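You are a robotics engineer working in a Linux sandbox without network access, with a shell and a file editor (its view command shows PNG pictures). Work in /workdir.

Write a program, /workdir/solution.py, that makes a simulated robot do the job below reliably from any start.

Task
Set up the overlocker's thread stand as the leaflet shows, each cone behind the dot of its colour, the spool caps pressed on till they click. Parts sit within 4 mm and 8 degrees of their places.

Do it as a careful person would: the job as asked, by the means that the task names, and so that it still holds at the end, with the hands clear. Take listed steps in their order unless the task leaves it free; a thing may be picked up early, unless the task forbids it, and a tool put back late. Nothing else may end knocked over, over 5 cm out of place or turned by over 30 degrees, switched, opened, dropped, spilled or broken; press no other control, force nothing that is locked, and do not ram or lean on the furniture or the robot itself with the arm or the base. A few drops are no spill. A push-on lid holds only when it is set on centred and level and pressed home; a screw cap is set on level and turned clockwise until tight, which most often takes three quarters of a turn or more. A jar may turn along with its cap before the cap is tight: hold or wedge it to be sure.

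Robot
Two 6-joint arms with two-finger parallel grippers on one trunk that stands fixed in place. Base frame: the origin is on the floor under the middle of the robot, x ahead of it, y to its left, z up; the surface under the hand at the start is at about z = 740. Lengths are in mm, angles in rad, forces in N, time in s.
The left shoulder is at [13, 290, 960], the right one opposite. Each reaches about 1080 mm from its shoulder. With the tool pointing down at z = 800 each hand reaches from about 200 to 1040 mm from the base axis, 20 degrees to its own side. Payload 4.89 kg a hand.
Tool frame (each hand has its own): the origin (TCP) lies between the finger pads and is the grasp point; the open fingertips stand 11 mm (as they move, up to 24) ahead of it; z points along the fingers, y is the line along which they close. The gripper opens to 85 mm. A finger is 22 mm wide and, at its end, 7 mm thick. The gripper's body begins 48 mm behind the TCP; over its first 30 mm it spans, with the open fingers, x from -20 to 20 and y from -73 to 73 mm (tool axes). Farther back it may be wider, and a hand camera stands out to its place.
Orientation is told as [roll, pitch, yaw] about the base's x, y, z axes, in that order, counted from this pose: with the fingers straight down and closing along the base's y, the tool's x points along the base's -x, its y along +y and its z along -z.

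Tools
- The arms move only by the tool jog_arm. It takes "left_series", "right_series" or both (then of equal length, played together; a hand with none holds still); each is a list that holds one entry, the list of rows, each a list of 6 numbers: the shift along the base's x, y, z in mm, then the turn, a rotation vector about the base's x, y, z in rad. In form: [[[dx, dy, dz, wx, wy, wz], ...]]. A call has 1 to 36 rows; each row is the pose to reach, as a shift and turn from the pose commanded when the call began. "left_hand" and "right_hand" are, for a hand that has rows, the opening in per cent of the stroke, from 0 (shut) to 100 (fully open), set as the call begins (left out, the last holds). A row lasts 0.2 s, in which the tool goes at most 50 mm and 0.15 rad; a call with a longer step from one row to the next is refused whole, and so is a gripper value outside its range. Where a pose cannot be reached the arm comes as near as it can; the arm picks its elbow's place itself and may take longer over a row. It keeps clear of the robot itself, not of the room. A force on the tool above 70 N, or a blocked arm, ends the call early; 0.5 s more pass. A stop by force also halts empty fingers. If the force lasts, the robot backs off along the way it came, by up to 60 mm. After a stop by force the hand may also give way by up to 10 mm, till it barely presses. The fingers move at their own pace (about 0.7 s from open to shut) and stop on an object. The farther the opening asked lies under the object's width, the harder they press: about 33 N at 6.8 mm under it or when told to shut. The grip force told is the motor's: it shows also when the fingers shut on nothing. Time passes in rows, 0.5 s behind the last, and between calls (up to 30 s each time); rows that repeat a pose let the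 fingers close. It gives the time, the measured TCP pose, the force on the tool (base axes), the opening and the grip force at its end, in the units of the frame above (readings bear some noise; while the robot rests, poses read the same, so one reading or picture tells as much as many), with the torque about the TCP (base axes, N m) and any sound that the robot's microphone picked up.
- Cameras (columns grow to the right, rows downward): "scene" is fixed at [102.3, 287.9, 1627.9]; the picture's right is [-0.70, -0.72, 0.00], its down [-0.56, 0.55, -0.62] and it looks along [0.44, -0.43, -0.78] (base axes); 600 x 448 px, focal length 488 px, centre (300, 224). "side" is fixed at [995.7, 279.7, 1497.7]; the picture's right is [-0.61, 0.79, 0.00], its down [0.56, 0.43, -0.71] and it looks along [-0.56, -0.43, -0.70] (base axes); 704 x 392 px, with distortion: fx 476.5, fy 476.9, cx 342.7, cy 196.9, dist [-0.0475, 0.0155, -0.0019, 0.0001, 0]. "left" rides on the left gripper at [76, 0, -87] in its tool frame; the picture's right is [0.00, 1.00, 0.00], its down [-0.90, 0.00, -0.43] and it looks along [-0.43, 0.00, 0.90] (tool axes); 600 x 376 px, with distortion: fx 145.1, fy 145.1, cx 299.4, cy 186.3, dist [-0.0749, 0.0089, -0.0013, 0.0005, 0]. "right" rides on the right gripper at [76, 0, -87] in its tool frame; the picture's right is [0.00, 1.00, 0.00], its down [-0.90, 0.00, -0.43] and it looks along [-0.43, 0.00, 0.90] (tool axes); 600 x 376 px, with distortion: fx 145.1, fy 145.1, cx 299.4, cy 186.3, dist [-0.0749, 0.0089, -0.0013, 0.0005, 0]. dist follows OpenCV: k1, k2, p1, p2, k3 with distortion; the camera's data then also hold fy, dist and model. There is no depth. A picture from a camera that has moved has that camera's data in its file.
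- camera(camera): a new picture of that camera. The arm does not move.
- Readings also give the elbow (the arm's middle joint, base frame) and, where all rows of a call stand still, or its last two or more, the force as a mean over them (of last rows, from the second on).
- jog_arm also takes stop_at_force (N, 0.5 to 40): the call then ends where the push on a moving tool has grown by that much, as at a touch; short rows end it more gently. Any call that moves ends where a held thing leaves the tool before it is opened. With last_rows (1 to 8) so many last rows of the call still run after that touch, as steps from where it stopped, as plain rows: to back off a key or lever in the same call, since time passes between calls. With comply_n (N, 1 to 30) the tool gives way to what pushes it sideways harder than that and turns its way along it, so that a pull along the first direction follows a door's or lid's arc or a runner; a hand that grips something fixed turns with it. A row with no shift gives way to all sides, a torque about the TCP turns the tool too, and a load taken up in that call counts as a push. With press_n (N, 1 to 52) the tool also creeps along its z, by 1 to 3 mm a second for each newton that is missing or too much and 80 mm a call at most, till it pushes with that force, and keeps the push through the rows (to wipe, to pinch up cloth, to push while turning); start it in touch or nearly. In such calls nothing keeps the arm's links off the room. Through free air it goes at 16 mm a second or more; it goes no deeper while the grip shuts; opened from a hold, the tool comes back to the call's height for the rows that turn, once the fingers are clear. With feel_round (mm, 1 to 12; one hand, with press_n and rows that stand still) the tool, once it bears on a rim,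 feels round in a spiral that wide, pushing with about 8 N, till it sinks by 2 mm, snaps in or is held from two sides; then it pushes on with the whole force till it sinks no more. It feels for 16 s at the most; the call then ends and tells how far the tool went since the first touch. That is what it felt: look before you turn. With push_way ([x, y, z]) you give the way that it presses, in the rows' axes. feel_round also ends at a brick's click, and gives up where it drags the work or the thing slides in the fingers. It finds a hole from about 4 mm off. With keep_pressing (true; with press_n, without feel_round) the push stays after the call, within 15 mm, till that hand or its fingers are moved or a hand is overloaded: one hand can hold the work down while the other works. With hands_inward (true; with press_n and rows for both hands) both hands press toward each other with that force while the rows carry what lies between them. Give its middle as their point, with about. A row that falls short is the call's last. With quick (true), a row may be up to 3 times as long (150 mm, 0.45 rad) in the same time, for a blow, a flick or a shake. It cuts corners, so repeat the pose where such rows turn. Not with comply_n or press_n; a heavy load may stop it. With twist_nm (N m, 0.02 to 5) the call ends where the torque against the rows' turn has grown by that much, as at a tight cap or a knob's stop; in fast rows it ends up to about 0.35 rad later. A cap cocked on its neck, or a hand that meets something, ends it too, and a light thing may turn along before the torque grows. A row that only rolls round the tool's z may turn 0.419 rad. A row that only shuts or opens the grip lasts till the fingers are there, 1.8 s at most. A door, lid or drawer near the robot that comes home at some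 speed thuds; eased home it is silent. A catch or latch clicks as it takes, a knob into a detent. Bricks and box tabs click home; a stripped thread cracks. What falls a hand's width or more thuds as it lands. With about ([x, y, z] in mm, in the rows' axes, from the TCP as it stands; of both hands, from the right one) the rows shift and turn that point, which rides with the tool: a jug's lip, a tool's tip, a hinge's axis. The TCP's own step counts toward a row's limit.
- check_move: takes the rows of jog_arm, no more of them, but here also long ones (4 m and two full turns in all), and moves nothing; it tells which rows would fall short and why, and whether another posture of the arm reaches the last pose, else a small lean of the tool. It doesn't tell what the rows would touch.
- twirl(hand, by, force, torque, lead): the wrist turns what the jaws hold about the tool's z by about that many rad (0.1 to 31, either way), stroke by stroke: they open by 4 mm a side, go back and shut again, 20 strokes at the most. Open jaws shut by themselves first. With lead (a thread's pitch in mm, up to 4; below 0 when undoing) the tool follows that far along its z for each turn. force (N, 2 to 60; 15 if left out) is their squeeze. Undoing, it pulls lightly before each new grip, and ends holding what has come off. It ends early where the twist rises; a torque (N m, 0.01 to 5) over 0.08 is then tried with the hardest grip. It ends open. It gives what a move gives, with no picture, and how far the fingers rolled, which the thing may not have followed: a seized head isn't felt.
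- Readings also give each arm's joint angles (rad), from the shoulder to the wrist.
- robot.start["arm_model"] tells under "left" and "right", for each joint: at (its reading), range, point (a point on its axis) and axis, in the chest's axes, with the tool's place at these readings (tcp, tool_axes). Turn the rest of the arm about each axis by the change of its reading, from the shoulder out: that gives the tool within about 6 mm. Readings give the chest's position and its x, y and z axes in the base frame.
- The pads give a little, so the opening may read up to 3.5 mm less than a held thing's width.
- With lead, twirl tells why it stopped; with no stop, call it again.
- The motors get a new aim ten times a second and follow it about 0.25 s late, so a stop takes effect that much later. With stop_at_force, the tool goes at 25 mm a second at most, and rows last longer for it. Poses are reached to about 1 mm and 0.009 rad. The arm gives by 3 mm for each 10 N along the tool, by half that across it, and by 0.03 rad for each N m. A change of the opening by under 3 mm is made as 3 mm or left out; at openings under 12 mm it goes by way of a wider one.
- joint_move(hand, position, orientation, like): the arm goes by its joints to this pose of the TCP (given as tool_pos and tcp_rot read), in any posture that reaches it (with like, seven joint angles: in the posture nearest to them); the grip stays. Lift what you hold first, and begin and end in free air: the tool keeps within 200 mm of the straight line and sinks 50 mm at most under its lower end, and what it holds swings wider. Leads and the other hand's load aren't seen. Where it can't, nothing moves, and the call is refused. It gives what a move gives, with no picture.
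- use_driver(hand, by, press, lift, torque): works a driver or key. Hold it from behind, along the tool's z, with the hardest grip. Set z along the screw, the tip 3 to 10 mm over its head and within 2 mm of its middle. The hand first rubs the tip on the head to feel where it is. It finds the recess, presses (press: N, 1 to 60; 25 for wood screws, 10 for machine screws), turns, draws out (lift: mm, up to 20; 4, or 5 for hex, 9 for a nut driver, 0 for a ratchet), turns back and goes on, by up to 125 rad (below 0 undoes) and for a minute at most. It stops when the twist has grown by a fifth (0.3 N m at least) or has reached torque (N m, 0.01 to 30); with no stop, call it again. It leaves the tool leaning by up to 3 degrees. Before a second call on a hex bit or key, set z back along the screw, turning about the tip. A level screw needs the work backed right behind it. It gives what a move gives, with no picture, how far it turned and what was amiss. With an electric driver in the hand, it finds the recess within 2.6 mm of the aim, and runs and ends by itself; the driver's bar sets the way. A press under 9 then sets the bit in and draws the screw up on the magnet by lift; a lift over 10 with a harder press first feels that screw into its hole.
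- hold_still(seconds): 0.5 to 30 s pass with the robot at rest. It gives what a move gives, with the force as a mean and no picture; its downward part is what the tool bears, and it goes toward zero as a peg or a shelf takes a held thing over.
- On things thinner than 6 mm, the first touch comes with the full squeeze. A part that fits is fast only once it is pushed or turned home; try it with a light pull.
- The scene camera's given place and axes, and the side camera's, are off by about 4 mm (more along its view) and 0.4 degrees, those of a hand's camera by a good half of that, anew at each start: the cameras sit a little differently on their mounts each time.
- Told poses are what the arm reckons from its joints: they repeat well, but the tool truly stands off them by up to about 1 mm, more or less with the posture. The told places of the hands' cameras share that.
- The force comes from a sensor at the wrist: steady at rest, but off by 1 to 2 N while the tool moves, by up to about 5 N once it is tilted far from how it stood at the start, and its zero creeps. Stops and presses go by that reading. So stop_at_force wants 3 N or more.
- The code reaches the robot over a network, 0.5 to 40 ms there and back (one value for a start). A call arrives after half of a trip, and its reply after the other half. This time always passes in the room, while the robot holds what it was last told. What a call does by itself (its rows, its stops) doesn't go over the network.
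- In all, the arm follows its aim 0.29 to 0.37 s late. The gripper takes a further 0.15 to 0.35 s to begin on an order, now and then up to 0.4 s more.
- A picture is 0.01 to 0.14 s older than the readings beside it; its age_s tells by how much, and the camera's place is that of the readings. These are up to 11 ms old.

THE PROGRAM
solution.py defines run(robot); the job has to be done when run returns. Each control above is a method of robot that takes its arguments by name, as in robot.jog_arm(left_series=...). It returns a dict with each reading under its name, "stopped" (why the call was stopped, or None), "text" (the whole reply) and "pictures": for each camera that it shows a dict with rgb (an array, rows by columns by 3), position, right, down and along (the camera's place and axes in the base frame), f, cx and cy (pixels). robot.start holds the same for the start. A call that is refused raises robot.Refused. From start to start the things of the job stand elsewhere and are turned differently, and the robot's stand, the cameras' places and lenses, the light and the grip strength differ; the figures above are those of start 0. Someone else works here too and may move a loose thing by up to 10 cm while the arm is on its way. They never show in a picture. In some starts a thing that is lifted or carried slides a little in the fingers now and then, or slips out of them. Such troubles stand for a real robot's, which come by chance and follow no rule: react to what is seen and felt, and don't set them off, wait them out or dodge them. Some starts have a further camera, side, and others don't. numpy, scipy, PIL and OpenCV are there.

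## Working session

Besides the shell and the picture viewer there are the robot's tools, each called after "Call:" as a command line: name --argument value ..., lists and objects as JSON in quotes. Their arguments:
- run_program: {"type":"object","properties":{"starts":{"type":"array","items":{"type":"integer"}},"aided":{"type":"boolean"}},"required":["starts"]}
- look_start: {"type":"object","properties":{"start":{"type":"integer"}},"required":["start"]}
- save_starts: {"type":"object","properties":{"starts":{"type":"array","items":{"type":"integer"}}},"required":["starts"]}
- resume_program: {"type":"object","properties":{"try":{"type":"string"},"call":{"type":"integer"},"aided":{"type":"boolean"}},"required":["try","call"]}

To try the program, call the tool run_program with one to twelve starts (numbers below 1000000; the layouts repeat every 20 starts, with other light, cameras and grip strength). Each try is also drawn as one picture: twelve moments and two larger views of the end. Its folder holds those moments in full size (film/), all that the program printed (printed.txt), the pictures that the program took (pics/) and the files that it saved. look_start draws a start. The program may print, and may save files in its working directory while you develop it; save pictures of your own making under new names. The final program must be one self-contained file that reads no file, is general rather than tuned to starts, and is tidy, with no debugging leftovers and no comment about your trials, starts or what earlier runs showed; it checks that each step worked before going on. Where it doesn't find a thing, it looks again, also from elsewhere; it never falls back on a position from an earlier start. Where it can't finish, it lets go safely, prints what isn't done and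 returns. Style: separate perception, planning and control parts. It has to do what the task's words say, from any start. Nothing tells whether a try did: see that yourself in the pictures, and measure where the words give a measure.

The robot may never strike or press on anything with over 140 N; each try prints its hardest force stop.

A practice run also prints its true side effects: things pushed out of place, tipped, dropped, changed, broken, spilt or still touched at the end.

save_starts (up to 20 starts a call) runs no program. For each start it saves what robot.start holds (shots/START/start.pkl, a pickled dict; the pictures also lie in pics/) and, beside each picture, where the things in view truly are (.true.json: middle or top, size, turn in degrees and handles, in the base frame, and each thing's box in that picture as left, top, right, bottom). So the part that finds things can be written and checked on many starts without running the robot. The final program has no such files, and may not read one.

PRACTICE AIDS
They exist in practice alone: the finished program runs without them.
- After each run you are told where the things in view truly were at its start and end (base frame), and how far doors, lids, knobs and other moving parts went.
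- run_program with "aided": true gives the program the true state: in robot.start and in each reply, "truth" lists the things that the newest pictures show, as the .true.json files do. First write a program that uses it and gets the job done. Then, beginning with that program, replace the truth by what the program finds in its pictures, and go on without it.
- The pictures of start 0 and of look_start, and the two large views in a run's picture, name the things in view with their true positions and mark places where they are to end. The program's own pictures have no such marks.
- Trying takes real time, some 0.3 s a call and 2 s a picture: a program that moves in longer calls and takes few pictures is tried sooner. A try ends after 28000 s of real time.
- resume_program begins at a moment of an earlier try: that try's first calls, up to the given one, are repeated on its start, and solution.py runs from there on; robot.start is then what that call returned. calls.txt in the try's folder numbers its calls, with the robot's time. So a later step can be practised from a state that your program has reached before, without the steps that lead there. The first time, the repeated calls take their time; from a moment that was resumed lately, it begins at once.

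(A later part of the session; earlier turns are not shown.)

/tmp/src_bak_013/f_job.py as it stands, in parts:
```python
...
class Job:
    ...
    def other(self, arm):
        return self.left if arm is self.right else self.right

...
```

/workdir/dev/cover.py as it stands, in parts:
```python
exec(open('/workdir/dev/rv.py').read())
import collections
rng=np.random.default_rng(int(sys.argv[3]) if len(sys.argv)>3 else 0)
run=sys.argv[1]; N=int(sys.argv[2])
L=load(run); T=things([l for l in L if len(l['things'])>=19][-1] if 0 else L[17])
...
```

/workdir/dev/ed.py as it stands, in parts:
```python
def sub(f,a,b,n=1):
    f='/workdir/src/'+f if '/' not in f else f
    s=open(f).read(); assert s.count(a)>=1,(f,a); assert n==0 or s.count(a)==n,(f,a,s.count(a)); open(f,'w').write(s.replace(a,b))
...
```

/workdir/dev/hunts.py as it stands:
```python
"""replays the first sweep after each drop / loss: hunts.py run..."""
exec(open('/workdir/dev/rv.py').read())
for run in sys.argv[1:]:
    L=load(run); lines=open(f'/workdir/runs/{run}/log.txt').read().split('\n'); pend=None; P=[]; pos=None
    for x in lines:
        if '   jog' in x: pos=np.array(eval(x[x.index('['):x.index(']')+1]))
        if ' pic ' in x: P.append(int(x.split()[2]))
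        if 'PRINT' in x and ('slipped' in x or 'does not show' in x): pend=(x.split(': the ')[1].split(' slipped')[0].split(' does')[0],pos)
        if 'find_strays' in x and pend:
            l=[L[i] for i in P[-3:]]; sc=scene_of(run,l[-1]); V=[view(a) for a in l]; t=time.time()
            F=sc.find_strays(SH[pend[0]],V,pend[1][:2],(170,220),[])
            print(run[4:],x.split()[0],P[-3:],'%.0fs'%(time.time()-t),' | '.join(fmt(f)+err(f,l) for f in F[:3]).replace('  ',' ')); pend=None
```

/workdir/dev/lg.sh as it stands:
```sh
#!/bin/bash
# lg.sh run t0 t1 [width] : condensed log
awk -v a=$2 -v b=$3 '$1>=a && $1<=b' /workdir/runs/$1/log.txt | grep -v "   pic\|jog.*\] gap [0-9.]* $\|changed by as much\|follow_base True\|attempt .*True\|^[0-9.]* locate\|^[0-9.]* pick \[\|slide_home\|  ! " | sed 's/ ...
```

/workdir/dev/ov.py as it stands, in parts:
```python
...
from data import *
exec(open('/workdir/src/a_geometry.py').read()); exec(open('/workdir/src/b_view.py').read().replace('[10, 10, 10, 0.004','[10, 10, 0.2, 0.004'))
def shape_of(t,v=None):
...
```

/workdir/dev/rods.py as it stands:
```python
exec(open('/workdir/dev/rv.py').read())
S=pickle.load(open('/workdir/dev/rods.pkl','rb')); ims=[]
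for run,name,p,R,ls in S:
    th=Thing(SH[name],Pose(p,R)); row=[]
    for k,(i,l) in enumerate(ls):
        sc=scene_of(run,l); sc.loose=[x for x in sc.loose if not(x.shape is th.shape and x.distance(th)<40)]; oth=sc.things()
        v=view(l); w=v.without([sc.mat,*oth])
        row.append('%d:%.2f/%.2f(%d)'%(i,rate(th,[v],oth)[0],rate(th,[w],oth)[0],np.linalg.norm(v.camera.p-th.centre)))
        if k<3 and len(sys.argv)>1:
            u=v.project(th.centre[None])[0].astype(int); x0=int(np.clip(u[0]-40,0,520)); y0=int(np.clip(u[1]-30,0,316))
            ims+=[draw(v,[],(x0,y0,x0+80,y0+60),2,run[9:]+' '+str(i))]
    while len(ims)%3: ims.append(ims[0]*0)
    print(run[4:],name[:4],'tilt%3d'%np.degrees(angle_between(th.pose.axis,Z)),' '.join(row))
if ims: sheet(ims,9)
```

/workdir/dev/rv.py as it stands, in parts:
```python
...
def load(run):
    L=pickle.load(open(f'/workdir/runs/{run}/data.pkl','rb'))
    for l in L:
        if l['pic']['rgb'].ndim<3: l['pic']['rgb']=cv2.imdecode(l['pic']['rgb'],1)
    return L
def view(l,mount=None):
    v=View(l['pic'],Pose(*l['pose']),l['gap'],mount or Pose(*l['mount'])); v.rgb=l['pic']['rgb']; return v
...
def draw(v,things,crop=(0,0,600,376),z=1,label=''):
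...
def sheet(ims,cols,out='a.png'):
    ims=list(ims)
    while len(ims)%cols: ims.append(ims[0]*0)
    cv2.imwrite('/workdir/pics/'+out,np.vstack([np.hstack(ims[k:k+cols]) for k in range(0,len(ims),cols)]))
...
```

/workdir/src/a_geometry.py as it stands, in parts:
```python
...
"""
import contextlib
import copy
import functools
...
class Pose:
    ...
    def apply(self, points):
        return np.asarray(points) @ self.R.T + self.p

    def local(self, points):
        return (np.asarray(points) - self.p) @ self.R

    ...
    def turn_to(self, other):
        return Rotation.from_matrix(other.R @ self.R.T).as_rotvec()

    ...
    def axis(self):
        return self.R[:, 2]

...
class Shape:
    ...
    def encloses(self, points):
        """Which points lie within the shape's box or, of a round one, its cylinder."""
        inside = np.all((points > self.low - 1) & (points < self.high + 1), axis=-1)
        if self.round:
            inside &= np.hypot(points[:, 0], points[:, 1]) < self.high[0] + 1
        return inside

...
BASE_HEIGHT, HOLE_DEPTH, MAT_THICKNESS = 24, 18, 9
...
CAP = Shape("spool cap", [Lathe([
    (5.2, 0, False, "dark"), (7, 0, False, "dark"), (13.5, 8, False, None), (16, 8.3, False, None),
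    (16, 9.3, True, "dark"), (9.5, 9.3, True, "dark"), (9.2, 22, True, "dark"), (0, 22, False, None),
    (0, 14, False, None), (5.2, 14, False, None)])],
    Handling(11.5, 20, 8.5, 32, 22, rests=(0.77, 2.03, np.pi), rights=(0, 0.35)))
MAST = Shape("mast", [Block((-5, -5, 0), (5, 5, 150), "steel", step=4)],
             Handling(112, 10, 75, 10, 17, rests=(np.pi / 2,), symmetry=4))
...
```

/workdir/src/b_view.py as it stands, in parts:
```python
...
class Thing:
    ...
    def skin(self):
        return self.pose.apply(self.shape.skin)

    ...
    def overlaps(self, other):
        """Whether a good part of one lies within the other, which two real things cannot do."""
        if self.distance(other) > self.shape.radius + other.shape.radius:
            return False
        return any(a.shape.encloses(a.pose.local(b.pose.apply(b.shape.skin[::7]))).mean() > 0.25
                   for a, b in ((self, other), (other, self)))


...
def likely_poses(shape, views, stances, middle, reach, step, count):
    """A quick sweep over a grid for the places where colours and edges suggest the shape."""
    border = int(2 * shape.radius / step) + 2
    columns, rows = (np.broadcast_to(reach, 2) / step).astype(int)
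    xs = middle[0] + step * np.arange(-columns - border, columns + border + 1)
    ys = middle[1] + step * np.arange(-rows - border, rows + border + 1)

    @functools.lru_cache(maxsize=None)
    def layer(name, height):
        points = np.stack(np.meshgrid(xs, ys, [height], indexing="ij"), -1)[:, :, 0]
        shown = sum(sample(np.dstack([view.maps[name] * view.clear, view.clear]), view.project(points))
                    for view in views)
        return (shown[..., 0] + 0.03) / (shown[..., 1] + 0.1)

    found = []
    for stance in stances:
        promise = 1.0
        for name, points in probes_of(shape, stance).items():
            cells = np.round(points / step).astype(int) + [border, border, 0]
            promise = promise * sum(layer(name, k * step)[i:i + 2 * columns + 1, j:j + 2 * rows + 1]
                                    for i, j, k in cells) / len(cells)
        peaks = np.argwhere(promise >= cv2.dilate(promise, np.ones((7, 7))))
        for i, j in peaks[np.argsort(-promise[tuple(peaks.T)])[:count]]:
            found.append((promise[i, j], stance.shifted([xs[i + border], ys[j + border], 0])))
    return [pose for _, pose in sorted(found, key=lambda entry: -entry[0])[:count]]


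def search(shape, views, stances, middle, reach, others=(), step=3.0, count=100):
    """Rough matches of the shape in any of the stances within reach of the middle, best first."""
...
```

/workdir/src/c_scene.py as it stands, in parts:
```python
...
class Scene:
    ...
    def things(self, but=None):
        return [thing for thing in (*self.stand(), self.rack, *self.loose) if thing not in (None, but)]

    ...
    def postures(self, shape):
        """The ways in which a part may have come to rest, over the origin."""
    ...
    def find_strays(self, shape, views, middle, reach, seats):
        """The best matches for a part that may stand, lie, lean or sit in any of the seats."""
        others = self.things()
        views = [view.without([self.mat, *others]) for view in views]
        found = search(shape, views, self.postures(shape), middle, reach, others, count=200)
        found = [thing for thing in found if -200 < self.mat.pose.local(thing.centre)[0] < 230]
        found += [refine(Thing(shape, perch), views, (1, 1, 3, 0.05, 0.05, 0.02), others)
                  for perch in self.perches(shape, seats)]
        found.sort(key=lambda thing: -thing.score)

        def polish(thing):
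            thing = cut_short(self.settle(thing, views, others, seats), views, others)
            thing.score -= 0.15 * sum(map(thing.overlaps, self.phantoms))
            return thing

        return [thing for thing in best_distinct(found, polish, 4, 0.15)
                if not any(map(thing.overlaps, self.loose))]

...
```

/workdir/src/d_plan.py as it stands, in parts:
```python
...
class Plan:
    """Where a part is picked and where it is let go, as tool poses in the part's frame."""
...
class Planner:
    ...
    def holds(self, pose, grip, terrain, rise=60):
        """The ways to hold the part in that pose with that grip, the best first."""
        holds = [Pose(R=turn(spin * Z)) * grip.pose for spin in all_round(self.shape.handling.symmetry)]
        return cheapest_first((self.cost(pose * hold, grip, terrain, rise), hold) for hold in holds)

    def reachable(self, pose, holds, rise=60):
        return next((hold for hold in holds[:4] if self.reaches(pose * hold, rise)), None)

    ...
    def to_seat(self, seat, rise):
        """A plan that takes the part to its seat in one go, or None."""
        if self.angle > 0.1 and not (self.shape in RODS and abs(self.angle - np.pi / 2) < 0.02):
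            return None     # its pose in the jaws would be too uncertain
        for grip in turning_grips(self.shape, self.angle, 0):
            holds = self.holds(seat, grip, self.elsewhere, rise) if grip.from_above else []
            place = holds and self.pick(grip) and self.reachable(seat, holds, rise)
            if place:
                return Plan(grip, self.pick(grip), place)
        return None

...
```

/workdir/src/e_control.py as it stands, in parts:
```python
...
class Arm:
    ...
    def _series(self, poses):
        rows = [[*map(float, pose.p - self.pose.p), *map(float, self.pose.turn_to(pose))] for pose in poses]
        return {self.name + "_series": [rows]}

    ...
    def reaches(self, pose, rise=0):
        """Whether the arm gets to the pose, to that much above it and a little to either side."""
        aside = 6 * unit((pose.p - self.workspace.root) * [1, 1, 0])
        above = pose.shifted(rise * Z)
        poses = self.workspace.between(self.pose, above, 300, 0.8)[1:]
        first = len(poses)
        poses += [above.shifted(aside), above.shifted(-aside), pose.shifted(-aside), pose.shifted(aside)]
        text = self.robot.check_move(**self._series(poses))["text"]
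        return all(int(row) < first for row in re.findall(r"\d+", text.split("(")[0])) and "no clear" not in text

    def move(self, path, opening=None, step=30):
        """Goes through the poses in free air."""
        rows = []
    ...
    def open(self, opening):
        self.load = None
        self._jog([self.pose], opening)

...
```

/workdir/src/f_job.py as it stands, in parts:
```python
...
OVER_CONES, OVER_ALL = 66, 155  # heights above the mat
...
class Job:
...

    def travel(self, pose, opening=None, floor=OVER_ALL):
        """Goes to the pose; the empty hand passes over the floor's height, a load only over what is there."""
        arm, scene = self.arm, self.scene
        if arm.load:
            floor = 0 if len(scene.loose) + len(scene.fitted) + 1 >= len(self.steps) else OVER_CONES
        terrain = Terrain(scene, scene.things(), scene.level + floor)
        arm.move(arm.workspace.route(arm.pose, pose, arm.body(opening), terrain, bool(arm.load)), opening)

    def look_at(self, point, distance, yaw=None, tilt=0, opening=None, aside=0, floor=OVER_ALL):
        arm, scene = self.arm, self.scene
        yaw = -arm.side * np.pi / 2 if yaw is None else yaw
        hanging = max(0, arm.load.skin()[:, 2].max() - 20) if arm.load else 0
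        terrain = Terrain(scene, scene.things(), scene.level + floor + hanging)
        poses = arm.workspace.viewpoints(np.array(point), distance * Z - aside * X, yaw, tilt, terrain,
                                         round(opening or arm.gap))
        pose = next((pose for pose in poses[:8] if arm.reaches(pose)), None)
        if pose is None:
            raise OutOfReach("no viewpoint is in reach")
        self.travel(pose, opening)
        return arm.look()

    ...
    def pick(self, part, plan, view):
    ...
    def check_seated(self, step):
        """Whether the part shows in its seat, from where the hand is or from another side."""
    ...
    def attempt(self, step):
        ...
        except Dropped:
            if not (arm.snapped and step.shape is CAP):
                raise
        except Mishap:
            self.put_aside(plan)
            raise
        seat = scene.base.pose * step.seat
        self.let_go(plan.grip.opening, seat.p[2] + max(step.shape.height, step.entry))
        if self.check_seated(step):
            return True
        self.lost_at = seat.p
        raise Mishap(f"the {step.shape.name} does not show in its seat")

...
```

```bash
cd /workdir && python - <<'E'
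exec(open('dev/ed.py').read())
sub('b_view.py','''        return any(a.shape.encloses(a.pose.local(b.pose.apply(b.shape.skin[::7]))).mean() > 0.25
''','''        share = 0.25 if self.shape is other.shape else 0.5
        return any(a.shape.encloses(a.pose.local(b.pose.apply(b.shape.skin[::7]))).mean() > share
''')
sub('b_view.py','''    """A quick sweep over a grid for the places where colours and edges suggest the shape."""''',
'''    """A quick sweep over a grid for the poses that colours and edges suggest, a few at each place."""''')
sub('b_view.py','''    return [pose for _, pose in sorted(found, key=lambda entry: -entry[0])[:count]]
''','''    poses, taken = [], collections.Counter()
    for _, pose in sorted(found, key=lambda entry: -entry[0]):
        place = tuple(pose.apply(shape.middle)[:2] // 40)
        taken[place] += 1
        if taken[place] <= 10:
            poses.append(pose)
            if len(poses) == count:
                break
    return poses
''')
sub('a_geometry.py','import contextlib\n','import collections\nimport contextlib\n')
sub('c_scene.py','''        found = search(shape, views, self.postures(shape), middle, reach, others, count=200)
        found = [thing for thing in found if -200 < self.mat.pose.local(thing.centre)[0] < 230]
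''','''        near, far = np.clip([middle[0] - reach[0], middle[0] + reach[0]], *self.mat.pose.p[0] + [-200, 215])
        found = search(shape, views, self.postures(shape), ((near + far) / 2, middle[1]),
                       ((far - near) / 2, reach[1]), others, count=260)
''')
sub('f_job.py','''    def travel(self, pose, opening=None, floor=OVER_ALL):
        """Goes to the pose; the empty hand passes over the floor's height, a load only over what is there."""
        arm, scene = self.arm, self.scene
        if arm.load:
''','''    def over_all(self):
        """The height above the mat that clears whatever may stand there, seen or not."""
        return OVER_ALL + BASE_HEIGHT * all(thing.shape is not MAST for thing in self.scene.things())

    def travel(self, pose, opening=None, floor=None):
        """Goes to the pose; the empty hand passes over the floor's height, a load only over what is there."""
        arm, scene = self.arm, self.scene
        floor = self.over_all() if floor is None else floor
        if arm.load:
''')
sub('f_job.py','''opening=None, aside=0, floor=OVER_ALL):
        arm, scene = self.arm, self.scene
''','''opening=None, aside=0, floor=None):
        arm, scene = self.arm, self.scene
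        floor = floor or self.over_all()
''')
sub('d_plan.py','''            place = holds and self.pick(grip) and self.reachable(seat, holds, rise)
            if place:
                return Plan(grip, self.pick(grip), place)
''','''            pick = holds and self.pick(grip)
            if pick and self.shape is MAST:     # it goes in turned as it stood in the rack, if it can
                holds.sort(key=lambda hold: np.linalg.norm((seat * hold).turn_to(self.part.pose * pick)) > 0.8)
            place = pick and self.reachable(seat, holds, rise)
            if place:
                return Plan(grip, pick, place)
''')
E
python dev/hunts.py 014_start3 014_start25 014_start26 014_start27 015_start111 015_start112 015_start118| cut -c1-170; grep -A3 "to_seat" runs/015_start119/log.txt | tail -12 | cut -c1-150; awk '$1>=646 && $1<=663' runs/015_start119/log.txt | grep jog | cut -c1-100
```

```text
start3 136.5 [19, 20, 21] 4s spindle@[473.8 128.9 797. ] ax[ 0  0 100] s0.40 err[-0.2 -0.1 0. ] t0 | spindle@[298.7 297.5 772.6] ax[ 32 -87 39] s0.24 err[-175.3 168.5 -24
start3 293.7 [45, 46, 47] 5s spindle@[484.4 -61.1 820.5] ax[ 0  0 100] s0.60 err[ 0.4 0.9 -0.5] t0 | spindle@[445.8 118.5 754.3] ax[-58 -81  0] s0.34 err[-0.2 2.5 0.3] t9
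start3 653.6 [109, 110, 111] 3s cone holder@[ 410. -149.9 761.9] ax[ 0  0 100] s0.64 err[-0.  0.1 -0.1] t0 | cone holder@[245.5 -46.8 754.5] ax[ 35 78 -52] s0.29 err[-164
start3 728.8 [123, 124, 125] 3s cone holder@[ 548.7 -389.  762.1] ax[ 0  0 100] s0.68 err[-0.3 0.  0.1] t0 | cone holder@[ 389.4 -268.2 786.2] ax[ 18 -5 -98] s0.20 err[ 2
start3 939.6 [157, 158, 159] 3s spool cap@[ 639.7 -221.7 751.4] ax[  0  0 -100] s0.96 err[139.7 18.3 -8.6] t0
start3 1076.6 [177, 178, 179] 3s spool cap@[ 448.6 -324.  762. ] ax[ 69 -12 72] s0.49 err[-51.4 -84.  2. ] t0
start3 1237.0 [200, 201, 202] 3s spool cap@[ 614.9 -171.4 753.4] ax[ 41 64 -64] s0.70 err[114.9 68.6 -6.6] t0
start3 1354.2 [220, 221, 222] 6s thread guide@[406.5 -1.3 758.8] ax[ 0  0 100] s0.76 err[-0.5 0.6 -0.2] t0 | thread guide@[408.3 24.2 782.3] ax[ 0  0 100] s0.17 err[39.3 
start25 170.2 [24, 25, 26] 4s spindle@[523.9 110.3 797.8] ax[ 0  0 100] s0.30 err[0.9 0.3 0.8] t0
start25 342.4 [53, 54, 55] 4s spindle@[496.4 115.4 755.1] ax[-88 -47  0] s0.37 err[1.4 2.4 1.1] t90 | spindle@[489.8 118. 778.7] ax[-61 -49 -62] s0.33 err[-5.2 5. 24.7] t
start25 1215.2 [197, 198, 199] 5s red cone@[495.5 143.5 782.5] ax[ 0  0 100] s0.67 err[ 1.5 -0.5 0.5] t0
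start26 140.2 [19, 20, 21] 5s spindle@[733.3 361. 753.1] ax[-37 93  0] s0.62 err[ 0.3 -1. -0.9] t90 | spindle@[731.7 362.3 776.4] ax[-27 77 -58] s0.29 err[-1.3 0.3 22.4] 
start26 248.5 [33, 34, 35] 5s spindle@[ 737.2 -183.6 753.6] ax[-96 -29  0] s0.45 err[ 0.2 -1.6 -0.4] t90 | spindle@[ 730.1 -173.2 780.3] ax[-67 -47 -58] s0.23 err[-6.9 8.
start26 641.3 [98, 99, 100] 3s cone holder@[ 787.6 -197.1 762.7] ax[-23 -82 -52] s0.55 err[-0.4 -0.1 0.7] t120
start26 864.2 [133, 134, 135] 6s green cone@[720. 180.8 782. ] ax[ 0  0 100] s0.70 err[-0. -0.2 -0. ] t0
start26 982.9 [152, 153, 154] 3s spool cap@[ 748.7 -249.4 758.2] ax[  0  0 -100] s0.78 err[ -4.3 -48.4 -1.8] t0
start26 1152.7 [182, 183, 184] 5s mast@[791.2 141.7 847.9] ax[ 0  0 100] s0.35 err[ 0.2 -1.3 -0.1] t0 | mast@[909.5 34.4 745. ] ax[21 98 0] s0.35 err[ 118.5 -108.6 -103. 
start26 1347.9 [214, 215, 216] 6s thread guide@[618.7  9.5 758. ] ax[ 0  0 100] s0.73 err[-0.3 -0.4 -1. ] t0 | thread guide@[530.1  9.4 759.8] ax[10 -4 99] s0.27 err[-51.
start27 198.0 [29, 30, 31] 4s spindle@[668.2 247.3 796.4] ax[ 0  0 100] s0.49 err[ 1.2 -0.7 -0.6] t0 | spindle@[491.1 295.5 754. ] ax[ -7 100  0] s0.27 err[-175.9  47.5 -
start27 698.8 [108, 109, 110] 6s blue cone@[495.7 105.7 786.4] ax[-99 -1 -15] s0.44 err[ 1.7 -1.3 9.4] t106
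start27 1065.1 [167, 168, 169] 2s spool cap@[ 663.8 -153.3 760. ] ax[  0  0 -100] s0.64 err[13.8 36.7 0. ] t0
start27 1227.5 [194, 195, 196] 6s thread guide@[551.1  6.8 758.6] ax[ 0  0 100] s0.78 err[ 0.1 -0.4 -0.4] t0 | thread guide@[555.1  9.9 783.4] ax[ 0  0 100] s0.27 err[42.
start111 719.8 [113, 114, 115] 6s thread guide@[432.9 -38.9 758.2] ax[ 0  0 100] s0.75
start112 428.1 [67, 68, 69] 7s red cone@[488. -91. 806.6] ax[ 0  0 100] s0.55
start118 163.2 [22, 23, 24] 4s spindle@[ 543. -143.9 777.1] ax[ 3 100  0] s0.50 | spindle@[ 592.6 -353.8 753.5] ax[-100  0  0] s0.22 | spindle@[ 494.5 -353.5 753.4] ax[10
614.8    pic 97
614.8 measure [spool cap@[ 800.  -240.7  759.9] ax[  0   0 100] s0.69, [View, View], 1.50] -> True cpu0.1
--
646.2 to_seat  -> Plan lean -0.20 above True w 10 give 3.5 spot None cpu0.0
648.4    jog l 7 [844.9, 143.8, 941.0] [0.003, 0.198, -1.579] F [-0.1, -0.6, 0.0] gap 27.2 
648.4    pic 102
648.4 measure [mast@[845.  147.3 823.3] ax[  0   0 100] s0.54, [View, View], 1.50] -> True cpu0.0
--
685.4 to_seat  -> Plan lean -0.20 above True w 22 give 3.5 spot None cpu0.0
692.3    jog l 30 [669.6, -36.3, 816.9] [0.0, 0.199, 1.572] F [0.3, 0.7, 0.1] gap 46.0 
692.3    pic 108
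692.3 measure [thread guide@[669.5 -39.  758.3] ax[  0   0 100] s0.77, [View, View], 1.50] -> True cpu0.1
646.2    jog l 23 [844.5, 110.2, 961.1] [-0.004, -0.002, -1.571] F [0.0, 0.4, -0.1] gap 27.2 
648.4    jog l 7 [844.9, 143.8, 941.0] [0.003, 0.198, -1.579] F [-0.1, -0.6, 0.0] gap 27.2 
650.0    jog l 4 [845.3, 145.5, 941.7] [0.004, 0.199, -1.515] F [0.5, 0.2, -0.4] gap 27.2 
653.1    jog l 12 [845.3, 145.6, 885.2] [0.004, 0.199, -1.515] F [0.3, 0.4, -0.2] gap 27.2 
654.5    jog l 1 [845.2, 145.6, 885.2] [0.004, 0.199, -1.515] F [0.2, 0.3, 0.0] gap 10.0 
655.9    jog l 4 [845.1, 145.6, 916.5] [0.004, 0.199, -1.515] F [0.6, -0.1, -1.2] gap 10.0 
662.0    jog l 27 [829.0, -41.1, 930.3] [0.0, 0.197, -3.136] F [0.6, 0.4, -0.4] gap 10.0 
```

```bash
cd /workdir && python - <<'E'
exec(open('dev/ed.py').read())
sub('b_view.py','''        place = tuple(pose.apply(shape.middle)[:2] // 40)
        taken[place] += 1
        if taken[place] <= 10:
''','''        place = (*pose.apply(shape.middle)[:2] // 40, round(2 * pose.axis[2]))
        taken[place] += 1
        if taken[place] <= 7:
''')
sub('c_scene.py','count=260)','count=320)')
sub('f_job.py','''        if self.check_seated(step):
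            return True
''','''        if arm.snapped if step.shape is CAP else self.check_seated(step):
            return True
''')
sub('e_control.py','''        text = self.robot.check_move(**self._series(poses))["text"]
''','''        try:
            text = self.robot.check_move(**self._series(poses))["text"]
        except self.robot.Refused:
            return False
''')
E
python dev/hunts.py 014_start3 014_start26 | cut -c1-110; ./build.sh fault
```

```text
start3 136.5 [19, 20, 21] 4s spindle@[473.8 128.9 797. ] ax[ 0  0 100] s0.40 err[-0.2 -0.1 0. ] t0 | spindle@[
start3 293.7 [45, 46, 47] 5s spindle@[484.3 -61.1 820.5] ax[ 0  0 100] s0.59 err[ 0.3 0.9 -0.5] t0 | spindle@[
start3 653.6 [109, 110, 111] 3s cone holder@[ 410. -149.9 761.9] ax[ 0  0 100] s0.64 err[-0.  0.1 -0.1] t0 | c
start3 728.8 [123, 124, 125] 3s cone holder@[ 548.7 -389.  762.1] ax[ 0  0 100] s0.68 err[-0.3 0.  0.1] t0 | c
start3 939.6 [157, 158, 159] 3s spool cap@[ 639.7 -221.7 751.4] ax[  0  0 -100] s0.96 err[139.7 18.3 -8.6] t0
start3 1076.6 [177, 178, 179] 3s spool cap@[ 447.7 -324.4 760.8] ax[  0  0 -100] s0.68 err[-52.3 -84.4  0.8] t
start3 1237.0 [200, 201, 202] 3s spool cap@[ 614.8 -170.4 750.6] ax[  0  0 -100] s0.83 err[114.8 69.6 -9.4] t0
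start3 1354.2 [220, 221, 222] 6s thread guide@[406.5 -1.3 758.8] ax[ 0  0 100] s0.76 err[-0.5 0.6 -0.2] t0 | t
start26 140.2 [19, 20, 21] 5s spindle@[733.3 361. 753.1] ax[-37 93  0] s0.62 err[ 0.3 -1. -0.9] t90 | spindle@
start26 248.5 [33, 34, 35] 5s spindle@[ 737.2 -183.6 753.6] ax[-96 -29  0] s0.45 err[ 0.2 -1.6 -0.4] t90 | spi
start26 641.3 [98, 99, 100] 3s cone holder@[ 787.6 -197.1 762.7] ax[-23 -82 -52] s0.55 err[-0.4 -0.1 0.7] t120
start26 864.2 [133, 134, 135] 6s green cone@[720. 180.8 782. ] ax[ 0  0 100] s0.70 err[-0. -0.2 -0. ] t0
start26 982.9 [152, 153, 154] 3s spool cap@[ 748.7 -249.4 758.2] ax[  0  0 -100] s0.78 err[ -4.3 -48.4 -1.8] t
start26 1152.7 [182, 183, 184] 5s mast@[791.2 141.7 847.9] ax[ 0  0 100] s0.35 err[ 0.2 -1.3 -0.1] t0 | mast@[
start26 1347.9 [214, 215, 216] 6s thread guide@[618.7  9.5 758. ] ax[ 0  0 100] s0.73 err[-0.3 -0.4 -1. ] t0 |
2096 solution.py
```

Call:
run_program --starts '[203,205,206,207,213,214]' --aided true

```text
start 203: the program ran to its end; ended at 1833 s after 1095 calls; force stops 0; side effects: none; picture: runs/016_start203/film.png
truly, at the start (base frame, mm): thread stand base middle [495.0, -40.0, 761.0], turned -90.0 degrees; spindle middle [545.0, 325.0, 797.0], turned -90.0 degrees; cone holder middle [290.0, -307.0, 762.0], turned -179.0 degrees; overlocker cone middle [345.0, 170.0, 782.0], turned -90.0 degrees; spindle middle [545.0, 280.0, 797.0], turned -90.0 degrees; cone holder middle [549.0, -389.0, 762.0], turned -147.0 degrees; overlocker cone middle [470.0, 249.0, 782.0], turned -5.0 degrees; spindle middle [545.0, 235.0, 797.0], turned -90.0 degrees; cone holder middle [368.0, -247.0, 762.0], turned -12.0 degrees; overlocker cone middle [445.0, 160.0, 782.0], turned -90.0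 degrees; spindle middle [545.0, 190.0, 797.0], turned -90.0 degrees; cone holder middle [396.0, -399.0, 762.0], turned -123.0 degrees; overlocker cone middle [330.0, 243.0, 782.0], turned 18.0 degrees; square mast middle [545.0, 145.0, 824.0], turned -90.0 degrees; thread guide middle [364.0, 19.0, 759.0], turned -90.0 degrees; spool cap middle [500.0, -240.0, 760.0], turned -90.0 degrees
truly, at the end (base frame, mm): thread stand base middle [495.0, -40.0, 761.0], turned -90.0 degrees; spindle middle [487.0, -136.0, 803.0], turned -91.0 degrees; cone holder middle [335.0, -170.0, 762.0], turned -163.0 degrees; overlocker cone middle [329.0, 195.0, 782.0], turned -80.0 degrees; spindle middle [487.0, -72.0, 803.0], turned -177.0 degrees; cone holder middle [487.0, -72.0, 786.0], turned -132.0 degrees; overlocker cone middle [486.0, -7.0, 810.0], turned -5.0 degrees; spindle middle [553.0, 243.0, 796.0], turned -79.0 degrees; cone holder middle [487.0, -137.0, 786.0], turned 3.0 degrees; overlocker cone middle [487.0, -73.0, 810.0], turned -90.0 degrees; spindle middle [487.0, -8.0, 803.0], turned 103.0 degrees; cone holder middle [487.0, -8.0, 786.0], turned -14.0 degrees; overlocker cone middle [487.0, -136.0, 810.0], turned 18.0 degrees; square mast middle [531.0, -40.0, 830.0], turned -90.0 degrees; thread guide middle [511.0, -40.0, 899.0], turned -90.0 degrees; spool cap middle [487.0, -136.0, 848.0], turned -75.0 degrees
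Not done: spindle at +96 mm along the base
Not done: cone holder at +96 mm along the base
Not done: yellow cone at +96 mm along the base
Not done: spool cap at +96 mm along the base
done 14/18 clock 1832 cpu 224 calls 1083 pics 260 taps {'spindle': 25}

start 205: the program ran to its end; ended at 1142 s after 858 calls; force stops 0; side effects: none; picture: runs/016_start205/film.png
truly, at the start (base frame, mm): thread stand base middle [545.0, -40.0, 761.0], turned -90.0 degrees; spindle middle [595.0, 325.0, 797.0], turned -90.0 degrees; cone holder middle [327.0, -301.0, 760.0], turned 73.0 degrees; overlocker cone middle [395.0, 170.0, 782.0], turned -90.0 degrees; spindle middle [595.0, 280.0, 797.0], turned -90.0 degrees; cone holder middle [606.0, -390.0, 762.0], turned 78.0 degrees; overlocker cone middle [482.0, 236.0, 782.0], turned 127.0 degrees; spindle middle [595.0, 235.0, 797.0], turned -90.0 degrees; cone holder middle [369.0, -386.0, 762.0], turned -26.0 degrees; overlocker cone middle [506.0, 145.0, 782.0], turned 43.0 degrees; spindle middle [595.0, 190.0, 797.0], turned -90.0 degrees; cone holder middle [497.0, -361.0, 762.0], turned 121.0 degrees; overlocker cone middle [395.0, 260.0, 782.0], turned -90.0 degrees; square mast middle [595.0, 145.0, 824.0], turned -90.0 degrees; thread guide middle [401.0, -40.0, 759.0], turned -90.0 degrees; spool cap middle [550.0, -240.0, 760.0], turned -90.0 degrees
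truly, at the end (base frame, mm): thread stand base middle [545.0, -40.0, 761.0], turned -90.0 degrees; spindle middle [537.0, -136.0, 803.0], turned -90.0 degrees; cone holder middle [537.0, -8.0, 786.0], turned 144.0 degrees; overlocker cone middle [537.0, 56.0, 810.0], turned -90.0 degrees; spindle middle [537.0, -72.0, 803.0], turned -90.0 degrees; cone holder middle [537.0, 56.0, 786.0], turned 63.0 degrees; overlocker cone middle [537.0, -7.0, 810.0], turned 128.0 degrees; spindle middle [537.0, -8.0, 803.0], turned -89.0 degrees; cone holder middle [537.0, -136.0, 786.0], turned -39.0 degrees; overlocker cone middle [537.0, -72.0, 810.0], turned 80.0 degrees; spindle middle [537.0, 56.0, 803.0], turned 47.0 degrees; cone holder middle [537.0, -72.0, 786.0], turned 105.0 degrees; overlocker cone middle [537.0, -136.0, 810.0], turned -90.0 degrees; square mast middle [595.0, 145.0, 824.0], turned -90.0 degrees; thread guide middle [401.0, -40.0, 759.0], turned -90.0 degrees; spool cap middle [437.0, -105.0, 760.0], turned -154.0 degrees
Not done: spool cap at -96 mm along the base
Not done: mast at +0 mm along the base
Not done: thread guide at +0 mm along the base
done 15/18 clock 1142 cpu 109 calls 821 pics 158 taps {'spindle': 6}

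start 206: the program ran to its end; ended at 1472 s after 875 calls; force stops 0; side effects: none; picture: runs/016_start206/film.png
truly, at the start (base frame, mm): thread stand base middle [745.0, 10.0, 761.0], turned -90.0 degrees; spindle middle [795.0, 375.0, 797.0], turned -90.0 degrees; cone holder middle [626.0, -205.0, 762.0], turned 141.0 degrees; overlocker cone middle [595.0, 220.0, 782.0], turned -90.0 degrees; spindle middle [795.0, 330.0, 797.0], turned -90.0 degrees; cone holder middle [606.0, -333.0, 762.0], turned -158.0 degrees; overlocker cone middle [705.0, 290.0, 782.0], turned 46.0 degrees; spindle middle [795.0, 285.0, 797.0], turned -90.0 degrees; cone holder middle [759.0, -356.0, 762.0], turned 139.0 degrees; overlocker cone middle [695.0, 210.0, 782.0], turned -90.0 degrees; spindle middle [795.0, 240.0, 797.0], turned -90.0 degrees; cone holder middle [524.0, -265.0, 759.0], turned 61.0 degrees; overlocker cone middle [595.0, 310.0, 782.0], turned -90.0 degrees; square mast middle [795.0, 195.0, 824.0], turned -90.0 degrees; thread guide middle [601.0, 10.0, 759.0], turned -90.0 degrees; spool cap middle [750.0, -190.0, 760.0], turned -90.0 degrees
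truly, at the end (base frame, mm): thread stand base middle [745.0, 10.0, 761.0], turned -90.0 degrees; spindle middle [737.0, -86.0, 803.0], turned -99.0 degrees; cone holder middle [737.0, -86.0, 786.0], turned 124.0 degrees; overlocker cone middle [737.0, 106.0, 810.0], turned -167.0 degrees; spindle middle [737.0, 106.0, 803.0], turned -137.0 degrees; cone holder middle [738.0, 106.0, 786.0], turned 172.0 degrees; overlocker cone middle [738.0, 42.0, 810.0], turned 98.0 degrees; spindle middle [737.0, -22.0, 803.0], turned -90.0 degrees; cone holder middle [737.0, 43.0, 786.0], turned 139.0 degrees; overlocker cone middle [737.0, -22.0, 810.0], turned 131.0 degrees; spindle middle [737.0, 42.0, 803.0], turned -90.0 degrees; cone holder middle [737.0, -22.0, 786.0], turned 154.0 degrees; overlocker cone middle [737.0, -86.0, 810.0], turned -87.0 degrees; square mast middle [781.0, 10.0, 830.0], turned -90.0 degrees; thread guide middle [762.0, 10.0, 899.0], turned -90.0 degrees; spool cap middle [737.0, -86.0, 848.0], turned -75.0 degrees
done 18/18 clock 1472 cpu 174 calls 862 pics 227 taps {}

start 207: the program ran to its end; ended at 1717 s after 1100 calls; force stops 0; side effects: none; picture: runs/016_start207/film.png
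truly, at the start (base frame, mm): thread stand base middle [645.0, 10.0, 761.0], turned -90.0 degrees; spindle middle [695.0, 375.0, 797.0], turned -90.0 degrees; cone holder middle [558.0, -246.0, 762.0], turned 10.0 degrees; overlocker cone middle [495.0, 220.0, 782.0], turned -90.0 degrees; spindle middle [695.0, 330.0, 797.0], turned -90.0 degrees; cone holder middle [474.0, -257.0, 762.0], turned 100.0 degrees; overlocker cone middle [585.0, 300.0, 782.0], turned -90.0 degrees; spindle middle [695.0, 285.0, 797.0], turned -90.0 degrees; cone holder middle [738.0, -359.0, 762.0], turned -94.0 degrees; overlocker cone middle [595.0, 210.0, 782.0], turned -90.0 degrees; spindle middle [695.0, 240.0, 797.0], turned -90.0 degrees; cone holder middle [546.0, -367.0, 762.0], turned 169.0 degrees; overlocker cone middle [498.0, 324.0, 782.0], turned 8.0 degrees; square mast middle [695.0, 195.0, 824.0], turned -90.0 degrees; thread guide middle [501.0, 10.0, 759.0], turned -90.0 degrees; spool cap middle [650.0, -190.0, 760.0], turned -90.0 degrees
truly, at the end (base frame, mm): thread stand base middle [645.0, 10.0, 761.0], turned -90.0 degrees; spindle middle [637.0, -86.0, 803.0], turned -44.0 degrees; cone holder middle [637.0, -22.0, 786.0], turned 14.0 degrees; overlocker cone middle [638.0, 106.0, 810.0], turned -90.0 degrees; spindle middle [637.0, -22.0, 803.0], turned -90.0 degrees; cone holder middle [637.0, 42.0, 786.0], turned 113.0 degrees; overlocker cone middle [638.0, 42.0, 810.0], turned -90.0 degrees; spindle middle [637.0, 42.0, 803.0], turned -89.0 degrees; cone holder middle [637.0, -87.0, 786.0], turned 83.0 degrees; overlocker cone middle [637.0, -22.0, 810.0], turned -90.0 degrees; spindle middle [637.0, 106.0, 803.0], turned -104.0 degrees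; cone holder middle [637.0, 106.0, 786.0], turned -176.0 degrees; overlocker cone middle [636.0, -86.0, 810.0], turned 9.0 degrees; square mast middle [684.0, 32.0, 848.0], turned -86.0 degrees; thread guide middle [501.0, 10.0, 759.0], turned -90.0 degrees; spool cap middle [626.0, -242.0, 760.0], turned -114.0 degrees
Not done: spool cap at -96 mm along the base
Not done: mast at +0 mm along the base
Not done: thread guide at +0 mm along the base
done 15/18 clock 1716 cpu 194 calls 1085 pics 278 taps {}

start 213: the program ran to its end; ended at 118 s after 77 calls; force stops 0; side effects: none; picture: runs/016_start213/film.png
truly, at the start (base frame, mm): thread stand base middle [495.0, -90.0, 761.0], turned -90.0 degrees; spindle middle [545.0, 275.0, 797.0], turned -90.0 degrees; cone holder middle [486.0, -434.0, 762.0], turned 69.0 degrees; overlocker cone middle [345.0, 120.0, 782.0], turned -90.0 degrees; spindle middle [545.0, 230.0, 797.0], turned -90.0 degrees; cone holder middle [388.0, -364.0, 762.0], turned -108.0 degrees; overlocker cone middle [435.0, 200.0, 782.0], turned -90.0 degrees; spindle middle [545.0, 185.0, 797.0], turned -90.0 degrees; cone holder middle [294.0, -314.0, 762.0], turned 91.0 degrees; overlocker cone middle [427.0, 92.0, 782.0], turned -34.0 degrees; spindle middle [545.0, 140.0, 797.0], turned -90.0 degrees; cone holder middle [374.0, -462.0, 762.0], turned 139.0 degrees; overlocker cone middle [345.0, 210.0, 782.0], turned -90.0 degrees; square mast middle [545.0, 95.0, 824.0], turned -90.0 degrees; thread guide middle [351.0, -90.0, 759.0], turned -90.0 degrees; spool cap middle [500.0, -290.0, 760.0], turned -90.0 degrees
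truly, at the end (base frame, mm): thread stand base middle [495.0, -90.0, 761.0], turned -90.0 degrees; spindle middle [545.0, 275.0, 797.0], turned -90.0 degrees; cone holder middle [486.0, -434.0, 762.0], turned 69.0 degrees; overlocker cone middle [345.0, 120.0, 782.0], turned -90.0 degrees; spindle middle [545.0, 230.0, 797.0], turned -90.0 degrees; cone holder middle [388.0, -364.0, 762.0], turned -108.0 degrees; overlocker cone middle [435.0, 200.0, 782.0], turned -90.0 degrees; spindle middle [545.0, 185.0, 797.0], turned -90.0 degrees; cone holder middle [294.0, -314.0, 762.0], turned 91.0 degrees; overlocker cone middle [427.0, 92.0, 782.0], turned -34.0 degrees; spindle middle [545.0, 140.0, 797.0], turned -90.0 degrees; cone holder middle [374.0, -462.0, 762.0], turned 139.0 degrees; overlocker cone middle [345.0, 210.0, 782.0], turned -90.0 degrees; square mast middle [545.0, 95.0, 824.0], turned -90.0 degrees; thread guide middle [351.0, -90.0, 759.0], turned -90.0 degrees; spool cap middle [500.0, -290.0, 760.0], turned -90.0 degrees
Not done: the whole stand, because the right camera could not be calibrated
done 0/18 clock 118 cpu 10 calls 77 pics 26 taps {}

start 214: the program ran to its end; ended at 1779 s after 1066 calls; force stops 0; side effects: none; picture: runs/016_start214/film.png
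truly, at the start (base frame, mm): thread stand base middle [570.0, -60.0, 761.0], turned -88.0 degrees; spindle middle [648.0, 320.0, 797.0], turned -90.0 degrees; cone holder middle [540.0, -403.0, 762.0], turned -122.0 degrees; overlocker cone middle [447.0, 166.0, 782.0], turned -90.0 degrees; spindle middle [647.0, 275.0, 797.0], turned -90.0 degrees; cone holder middle [406.0, -391.0, 762.0], turned 41.0 degrees; overlocker cone middle [573.0, 249.0, 782.0], turned -59.0 degrees; spindle middle [647.0, 230.0, 797.0], turned -90.0 degrees; cone holder middle [377.0, -286.0, 760.0], turned -176.0 degrees; overlocker cone middle [547.0, 156.0, 782.0], turned -90.0 degrees; spindle middle [647.0, 185.0, 797.0], turned -90.0 degrees; cone holder middle [702.0, -381.0, 762.0], turned -5.0 degrees; overlocker cone middle [438.0, 251.0, 782.0], turned -47.0 degrees; square mast middle [647.0, 140.0, 824.0], turned -90.0 degrees; thread guide middle [451.0, -44.0, 759.0], turned -90.0 degrees; spool cap middle [600.0, -245.0, 760.0], turned -90.0 degrees
truly, at the end (base frame, mm): thread stand base middle [570.0, -60.0, 761.0], turned -88.0 degrees; spindle middle [565.0, -156.0, 803.0], turned -90.0 degrees; cone holder middle [563.0, -91.0, 786.0], turned -136.0 degrees; overlocker cone middle [559.0, 36.0, 810.0], turned -90.0 degrees; spindle middle [563.0, -92.0, 803.0], turned -90.0 degrees; cone holder middle [559.0, 36.0, 786.0], turned 26.0 degrees; overlocker cone middle [563.0, -28.0, 810.0], turned -58.0 degrees; spindle middle [562.0, -27.0, 803.0], turned -99.0 degrees; cone holder middle [565.0, -156.0, 786.0], turned 159.0 degrees; overlocker cone middle [563.0, -92.0, 810.0], turned -92.0 degrees; spindle middle [558.0, 36.0, 803.0], turned -91.0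 degrees; cone holder middle [562.0, -27.0, 786.0], turned 54.0 degrees; overlocker cone middle [565.0, -155.0, 810.0], turned -41.0 degrees; square mast middle [606.0, -58.0, 830.0], turned -88.0 degrees; thread guide middle [586.0, -58.0, 899.0], turned -88.0 degrees; spool cap middle [563.0, -92.0, 848.0], turned -76.0 degrees
Not done: spool cap at -96 mm along the base
done 17/18 clock 1778 cpu 136 calls 1054 pics 237 taps {'mast': 25}
```

```bash
cd /workdir; dev/lg.sh 016_start213 0 200 200 | head -20; python - <<'E'
exec(open('dev/rv.py').read())
L=load('016_start213')
sheet([draw(view(L[i]),things(L[i])[:1],(100,0,500,300),1,i) for i in (0,1,8,9,10,11,12,13)],4)
E
```

```text
11.1 look_for_base [] -> base@[496.4 -93. 763.8] ax[0 0 100] s0.72 (err [1.4 -3. 2.8] tilt 0)
66.0 calibrate [base@[496.4 -93. 763.8] ax[0 0 100] s0.72 (err [1.4 -3. 2.8] tilt 0), [View, View, View, View]] -> [base@[495.4 -89.9 761.1] ax[0 0 100] s0.39 (err [0.4 0.1 0.1] tilt 0), P[-0.3 1. -6.
70.4 find_pushed -> P[498.7 -89.6 751.3] z[0 0 100] y[0 100 0]
70.4 relocate_base [] -> None
88.2 calibrate [base@[498.7 -89.6 763.3] ax[0 0 100] s0.72 (err [3.7 0.4 2.3] tilt 0), [View, View, View, View]] -> [base@[495.4 -89.8 761.4] ax[0 0 100] s0.50 (err [0.4 0.2 0.4] tilt 0), P[-0.5 0.6 -
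92.7 find_pushed -> None
95.9 find_pushed -> P[495.6 -89.1 750.6] z[0 0 100] y[0 100 0]
95.9 relocate_base [] -> None
113.8 calibrate [base@[495.6 -89.1 762.6] ax[0 0 100] s0.72 (err [0.6 0.9 1.6] tilt 0), [View, View, View, View]] -> [base@[495.5 -90. 761. ] ax[0 0 100] s0.42 (err [0.5 0. 0. ] tilt 0), P[-0.5 0.8 -6
118.3 find_pushed -> P[498.1 -89. 749.7] z[0 0 100] y[0 100 0]
118.3 relocate_base [] -> None
118.3 PRINT Not done: the whole stand, because the right camera could not be calibrated
118.3 PRINT done 0/18 clock 118 10 calls 77 pics 26 taps {}
```

```bash
cd /workdir && for s in 203 205 207 214; do echo == $s; grep PRINT runs/016_start$s/log.txt | sed 's/ mm along the base//; s/PRINT //' | cut -c1-150 | awk '{k=$0; sub(/^[0-9.]* /,"",k); if(k==p){n++}else{if(n)print "   (x"n+1")"; n=0; print} p=k}'; done
```

```text
== 203
125.6 FAULT spindle row 25 of 36 [457.8, -4.6, 865.6]
133.6 spindle at -96: the spindle slipped out of the left hand
202.4 FAULT spindle row 4 of 28 [523.7, 248.1, 877.9]
206.1 spindle at -32: the spindle slipped out of the left hand
250.0 spindle at -32: the left arm was stopped: stopped in row 3 (left hand): the held thing left the tool; the commanded pose is now the measured one
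321.6 spindle at +32: the fingers met something over the spindle
336.7 FAULT spindle row 8 of 20 [452.4, 121.3, 879.1]
341.2 spindle at +32: the spindle slipped out of the left hand
404.8 FAULT yellow cone row 5 of 16 [351.7, 201.7, 881.7]
408.6 spindle at +32: the yellow cone slipped out of the right hand
539.6 spindle at +32: the spindle is no longer there
702.8 spindle at +32: no spindle was found
920.7 spindle at +32: the spindle does not go into its seat
962.6 spindle at +96: the spindle has moved
967.8 spindle at +96: the spindle is no longer there
1096.2 spindle at +96: no spindle was found
   (x3)
1263.9 FAULT cone holder row 19 of 33 [403.4, -173.6, 856.5]
1270.6 cone holder at +32: the cone holder slipped out of the right hand
1426.5 red cone at -32: the red cone is no longer there
1565.6 FAULT spool cap row 17 of 23 [488.7, -114.3, 896.7]
1571.9 spool cap at -32: the spool cap slipped out of the right hand
1696.4 spool cap at -32: no spool cap was found
1832.5 Not done: spindle at +96
1832.5 Not done: cone holder at +96
1832.5 Not done: yellow cone at +96
1832.5 Not done: spool cap at +96
1832.5 done 14/18 clock 1832 cpu 224 calls 1083 pics 260 taps {'spindle': 25}
== 205
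220.2 FAULT spindle row 2 of 22 [595.8, 235.5, 879.7]
223.5 spindle at +32: the spindle slipped out of the left hand
288.8 FAULT spindle row 17 of 21 [539.5, 63.1, 863.6]
295.1 spindle at +96: the spindle slipped out of the left hand
407.9 FAULT cone holder row 30 of 36 [512.8, -8.9, 890.4]
416.9 cone holder at +96: the cone holder slipped out of the right hand
635.9 cone holder at -96: the cone holder is no longer there
746.9 FAULT red cone row 20 of 23 [537.1, -71.0, 918.1]
754.3 red cone at -32: the red cone slipped out of the left hand
858.2 spool cap at +96: the spool cap is no longer there
991.9 FAULT spool cap row 15 of 16 [536.7, -136.1, 906.1]
998.2 spool cap at -96: the spool cap slipped out of the right hand
1050.4 spool cap at -96: the fingers met something over the spool cap
1055.0 spool cap at -96: a move was refused: row 1 steps farther than a row can; nothing moved
   (x12)
1096.3 mast at +0: a move was refused: row 1 steps farther than a row can; nothing moved
   (x14)
1142.3 Not done: spool cap at -96
1142.3 Not done: mast at +0
1142.3 Not done: thread guide at +0
1142.3 done 15/18 clock 1142 cpu 109 calls 821 pics 158 taps {'spindle': 6}
== 207
123.1 FAULT spindle row 5 of 35 [664.6, 327.3, 879.0]
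126.8 spindle at -96: the spindle slipped out of the left hand
258.5 FAULT spindle row 17 of 21 [639.7, 112.9, 864.9]
264.6 spindle at +96: the spindle slipped out of the left hand
406.5 FAULT cone holder row 7 of 34 [719.6, -284.8, 812.6]
410.6 cone holder at +32: the cone holder slipped out of the right hand
453.1 cone holder at +32: the jaws shut to 40 mm on the cone holder
463.6 cone holder at +32: the cone holder has moved
469.6 cone holder at +32: the cone holder is no longer there
541.4 FAULT cone holder row 8 of 24 [543.5, -163.5, 795.9]
545.8 cone holder at -32: the cone holder slipped out of the right hand
618.2 cone holder at -96: the fingers met something over the cone holder
692.4 cone holder at -96: the cone holder is no longer there
950.7 FAULT spool cap row 9 of 21 [720.4, -118.8, 837.2]
955.2 spool cap at -32: the spool cap slipped out of the right hand
1051.0 FAULT spool cap row 10 of 17 [642.6, -124.3, 897.0]
1055.7 spool cap at -96: the spool cap slipped out of the right hand
1092.7 spool cap at -96: the spool cap has moved
   (x8)
1223.8 spool cap at -96: a move was refused: row 1 steps farther than a row can; nothing moved
1239.8 spool cap at -96: the right arm fell short
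1258.5 spool cap at -96: the spool cap has moved
1295.6 spool cap at -96: the spool cap is no longer there
1316.3 FAULT mast row 13 of 19 [684.4, 40.6, 961.8]
1321.6 mast at +0: the mast slipped out of the left hand
1461.9 mast at +0: no mast was found
   (x3)
1716.5 Not done: spool cap at -96
1716.5 Not done: mast at +0
1716.5 Not done: thread guide at +0
1716.5 done 15/18 clock 1716 cpu 194 calls 1085 pics 278 taps {}
== 214
182.5 FAULT spindle row 12 of 25 [559.5, 104.6, 885.3]
187.7 spindle at +32: the spindle slipped out of the left hand
378.3 FAULT cone holder row 1 of 26 [371.2, -286.2, 802.8]
381.6 cone holder at -96: the cone holder slipped out of the right hand
462.6 FAULT blue cone row 5 of 36 [442.7, 235.6, 880.5]
466.4 blue cone at -96: the blue cone slipped out of the left hand
665.8 FAULT spool cap row 19 of 25 [522.6, -71.0, 897.3]
672.4 spool cap at +32: the spool cap slipped out of the right hand
1448.9 FAULT mast row 13 of 18 [611.6, -27.1, 918.3]
1454.2 mast at +0: the mast slipped out of the left hand
1642.1 mast at +0: the mast does not go into its seat
1708.5 FAULT thread guide row 21 of 27 [537.8, -31.0, 942.3]
1715.5 thread guide at +0: the thread guide slipped out of the left hand
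1778.5 Not done: spool cap at -96
1778.5 done 17/18 clock 1778 cpu 136 calls 1054 pics 237 taps {'mast': 25}
```

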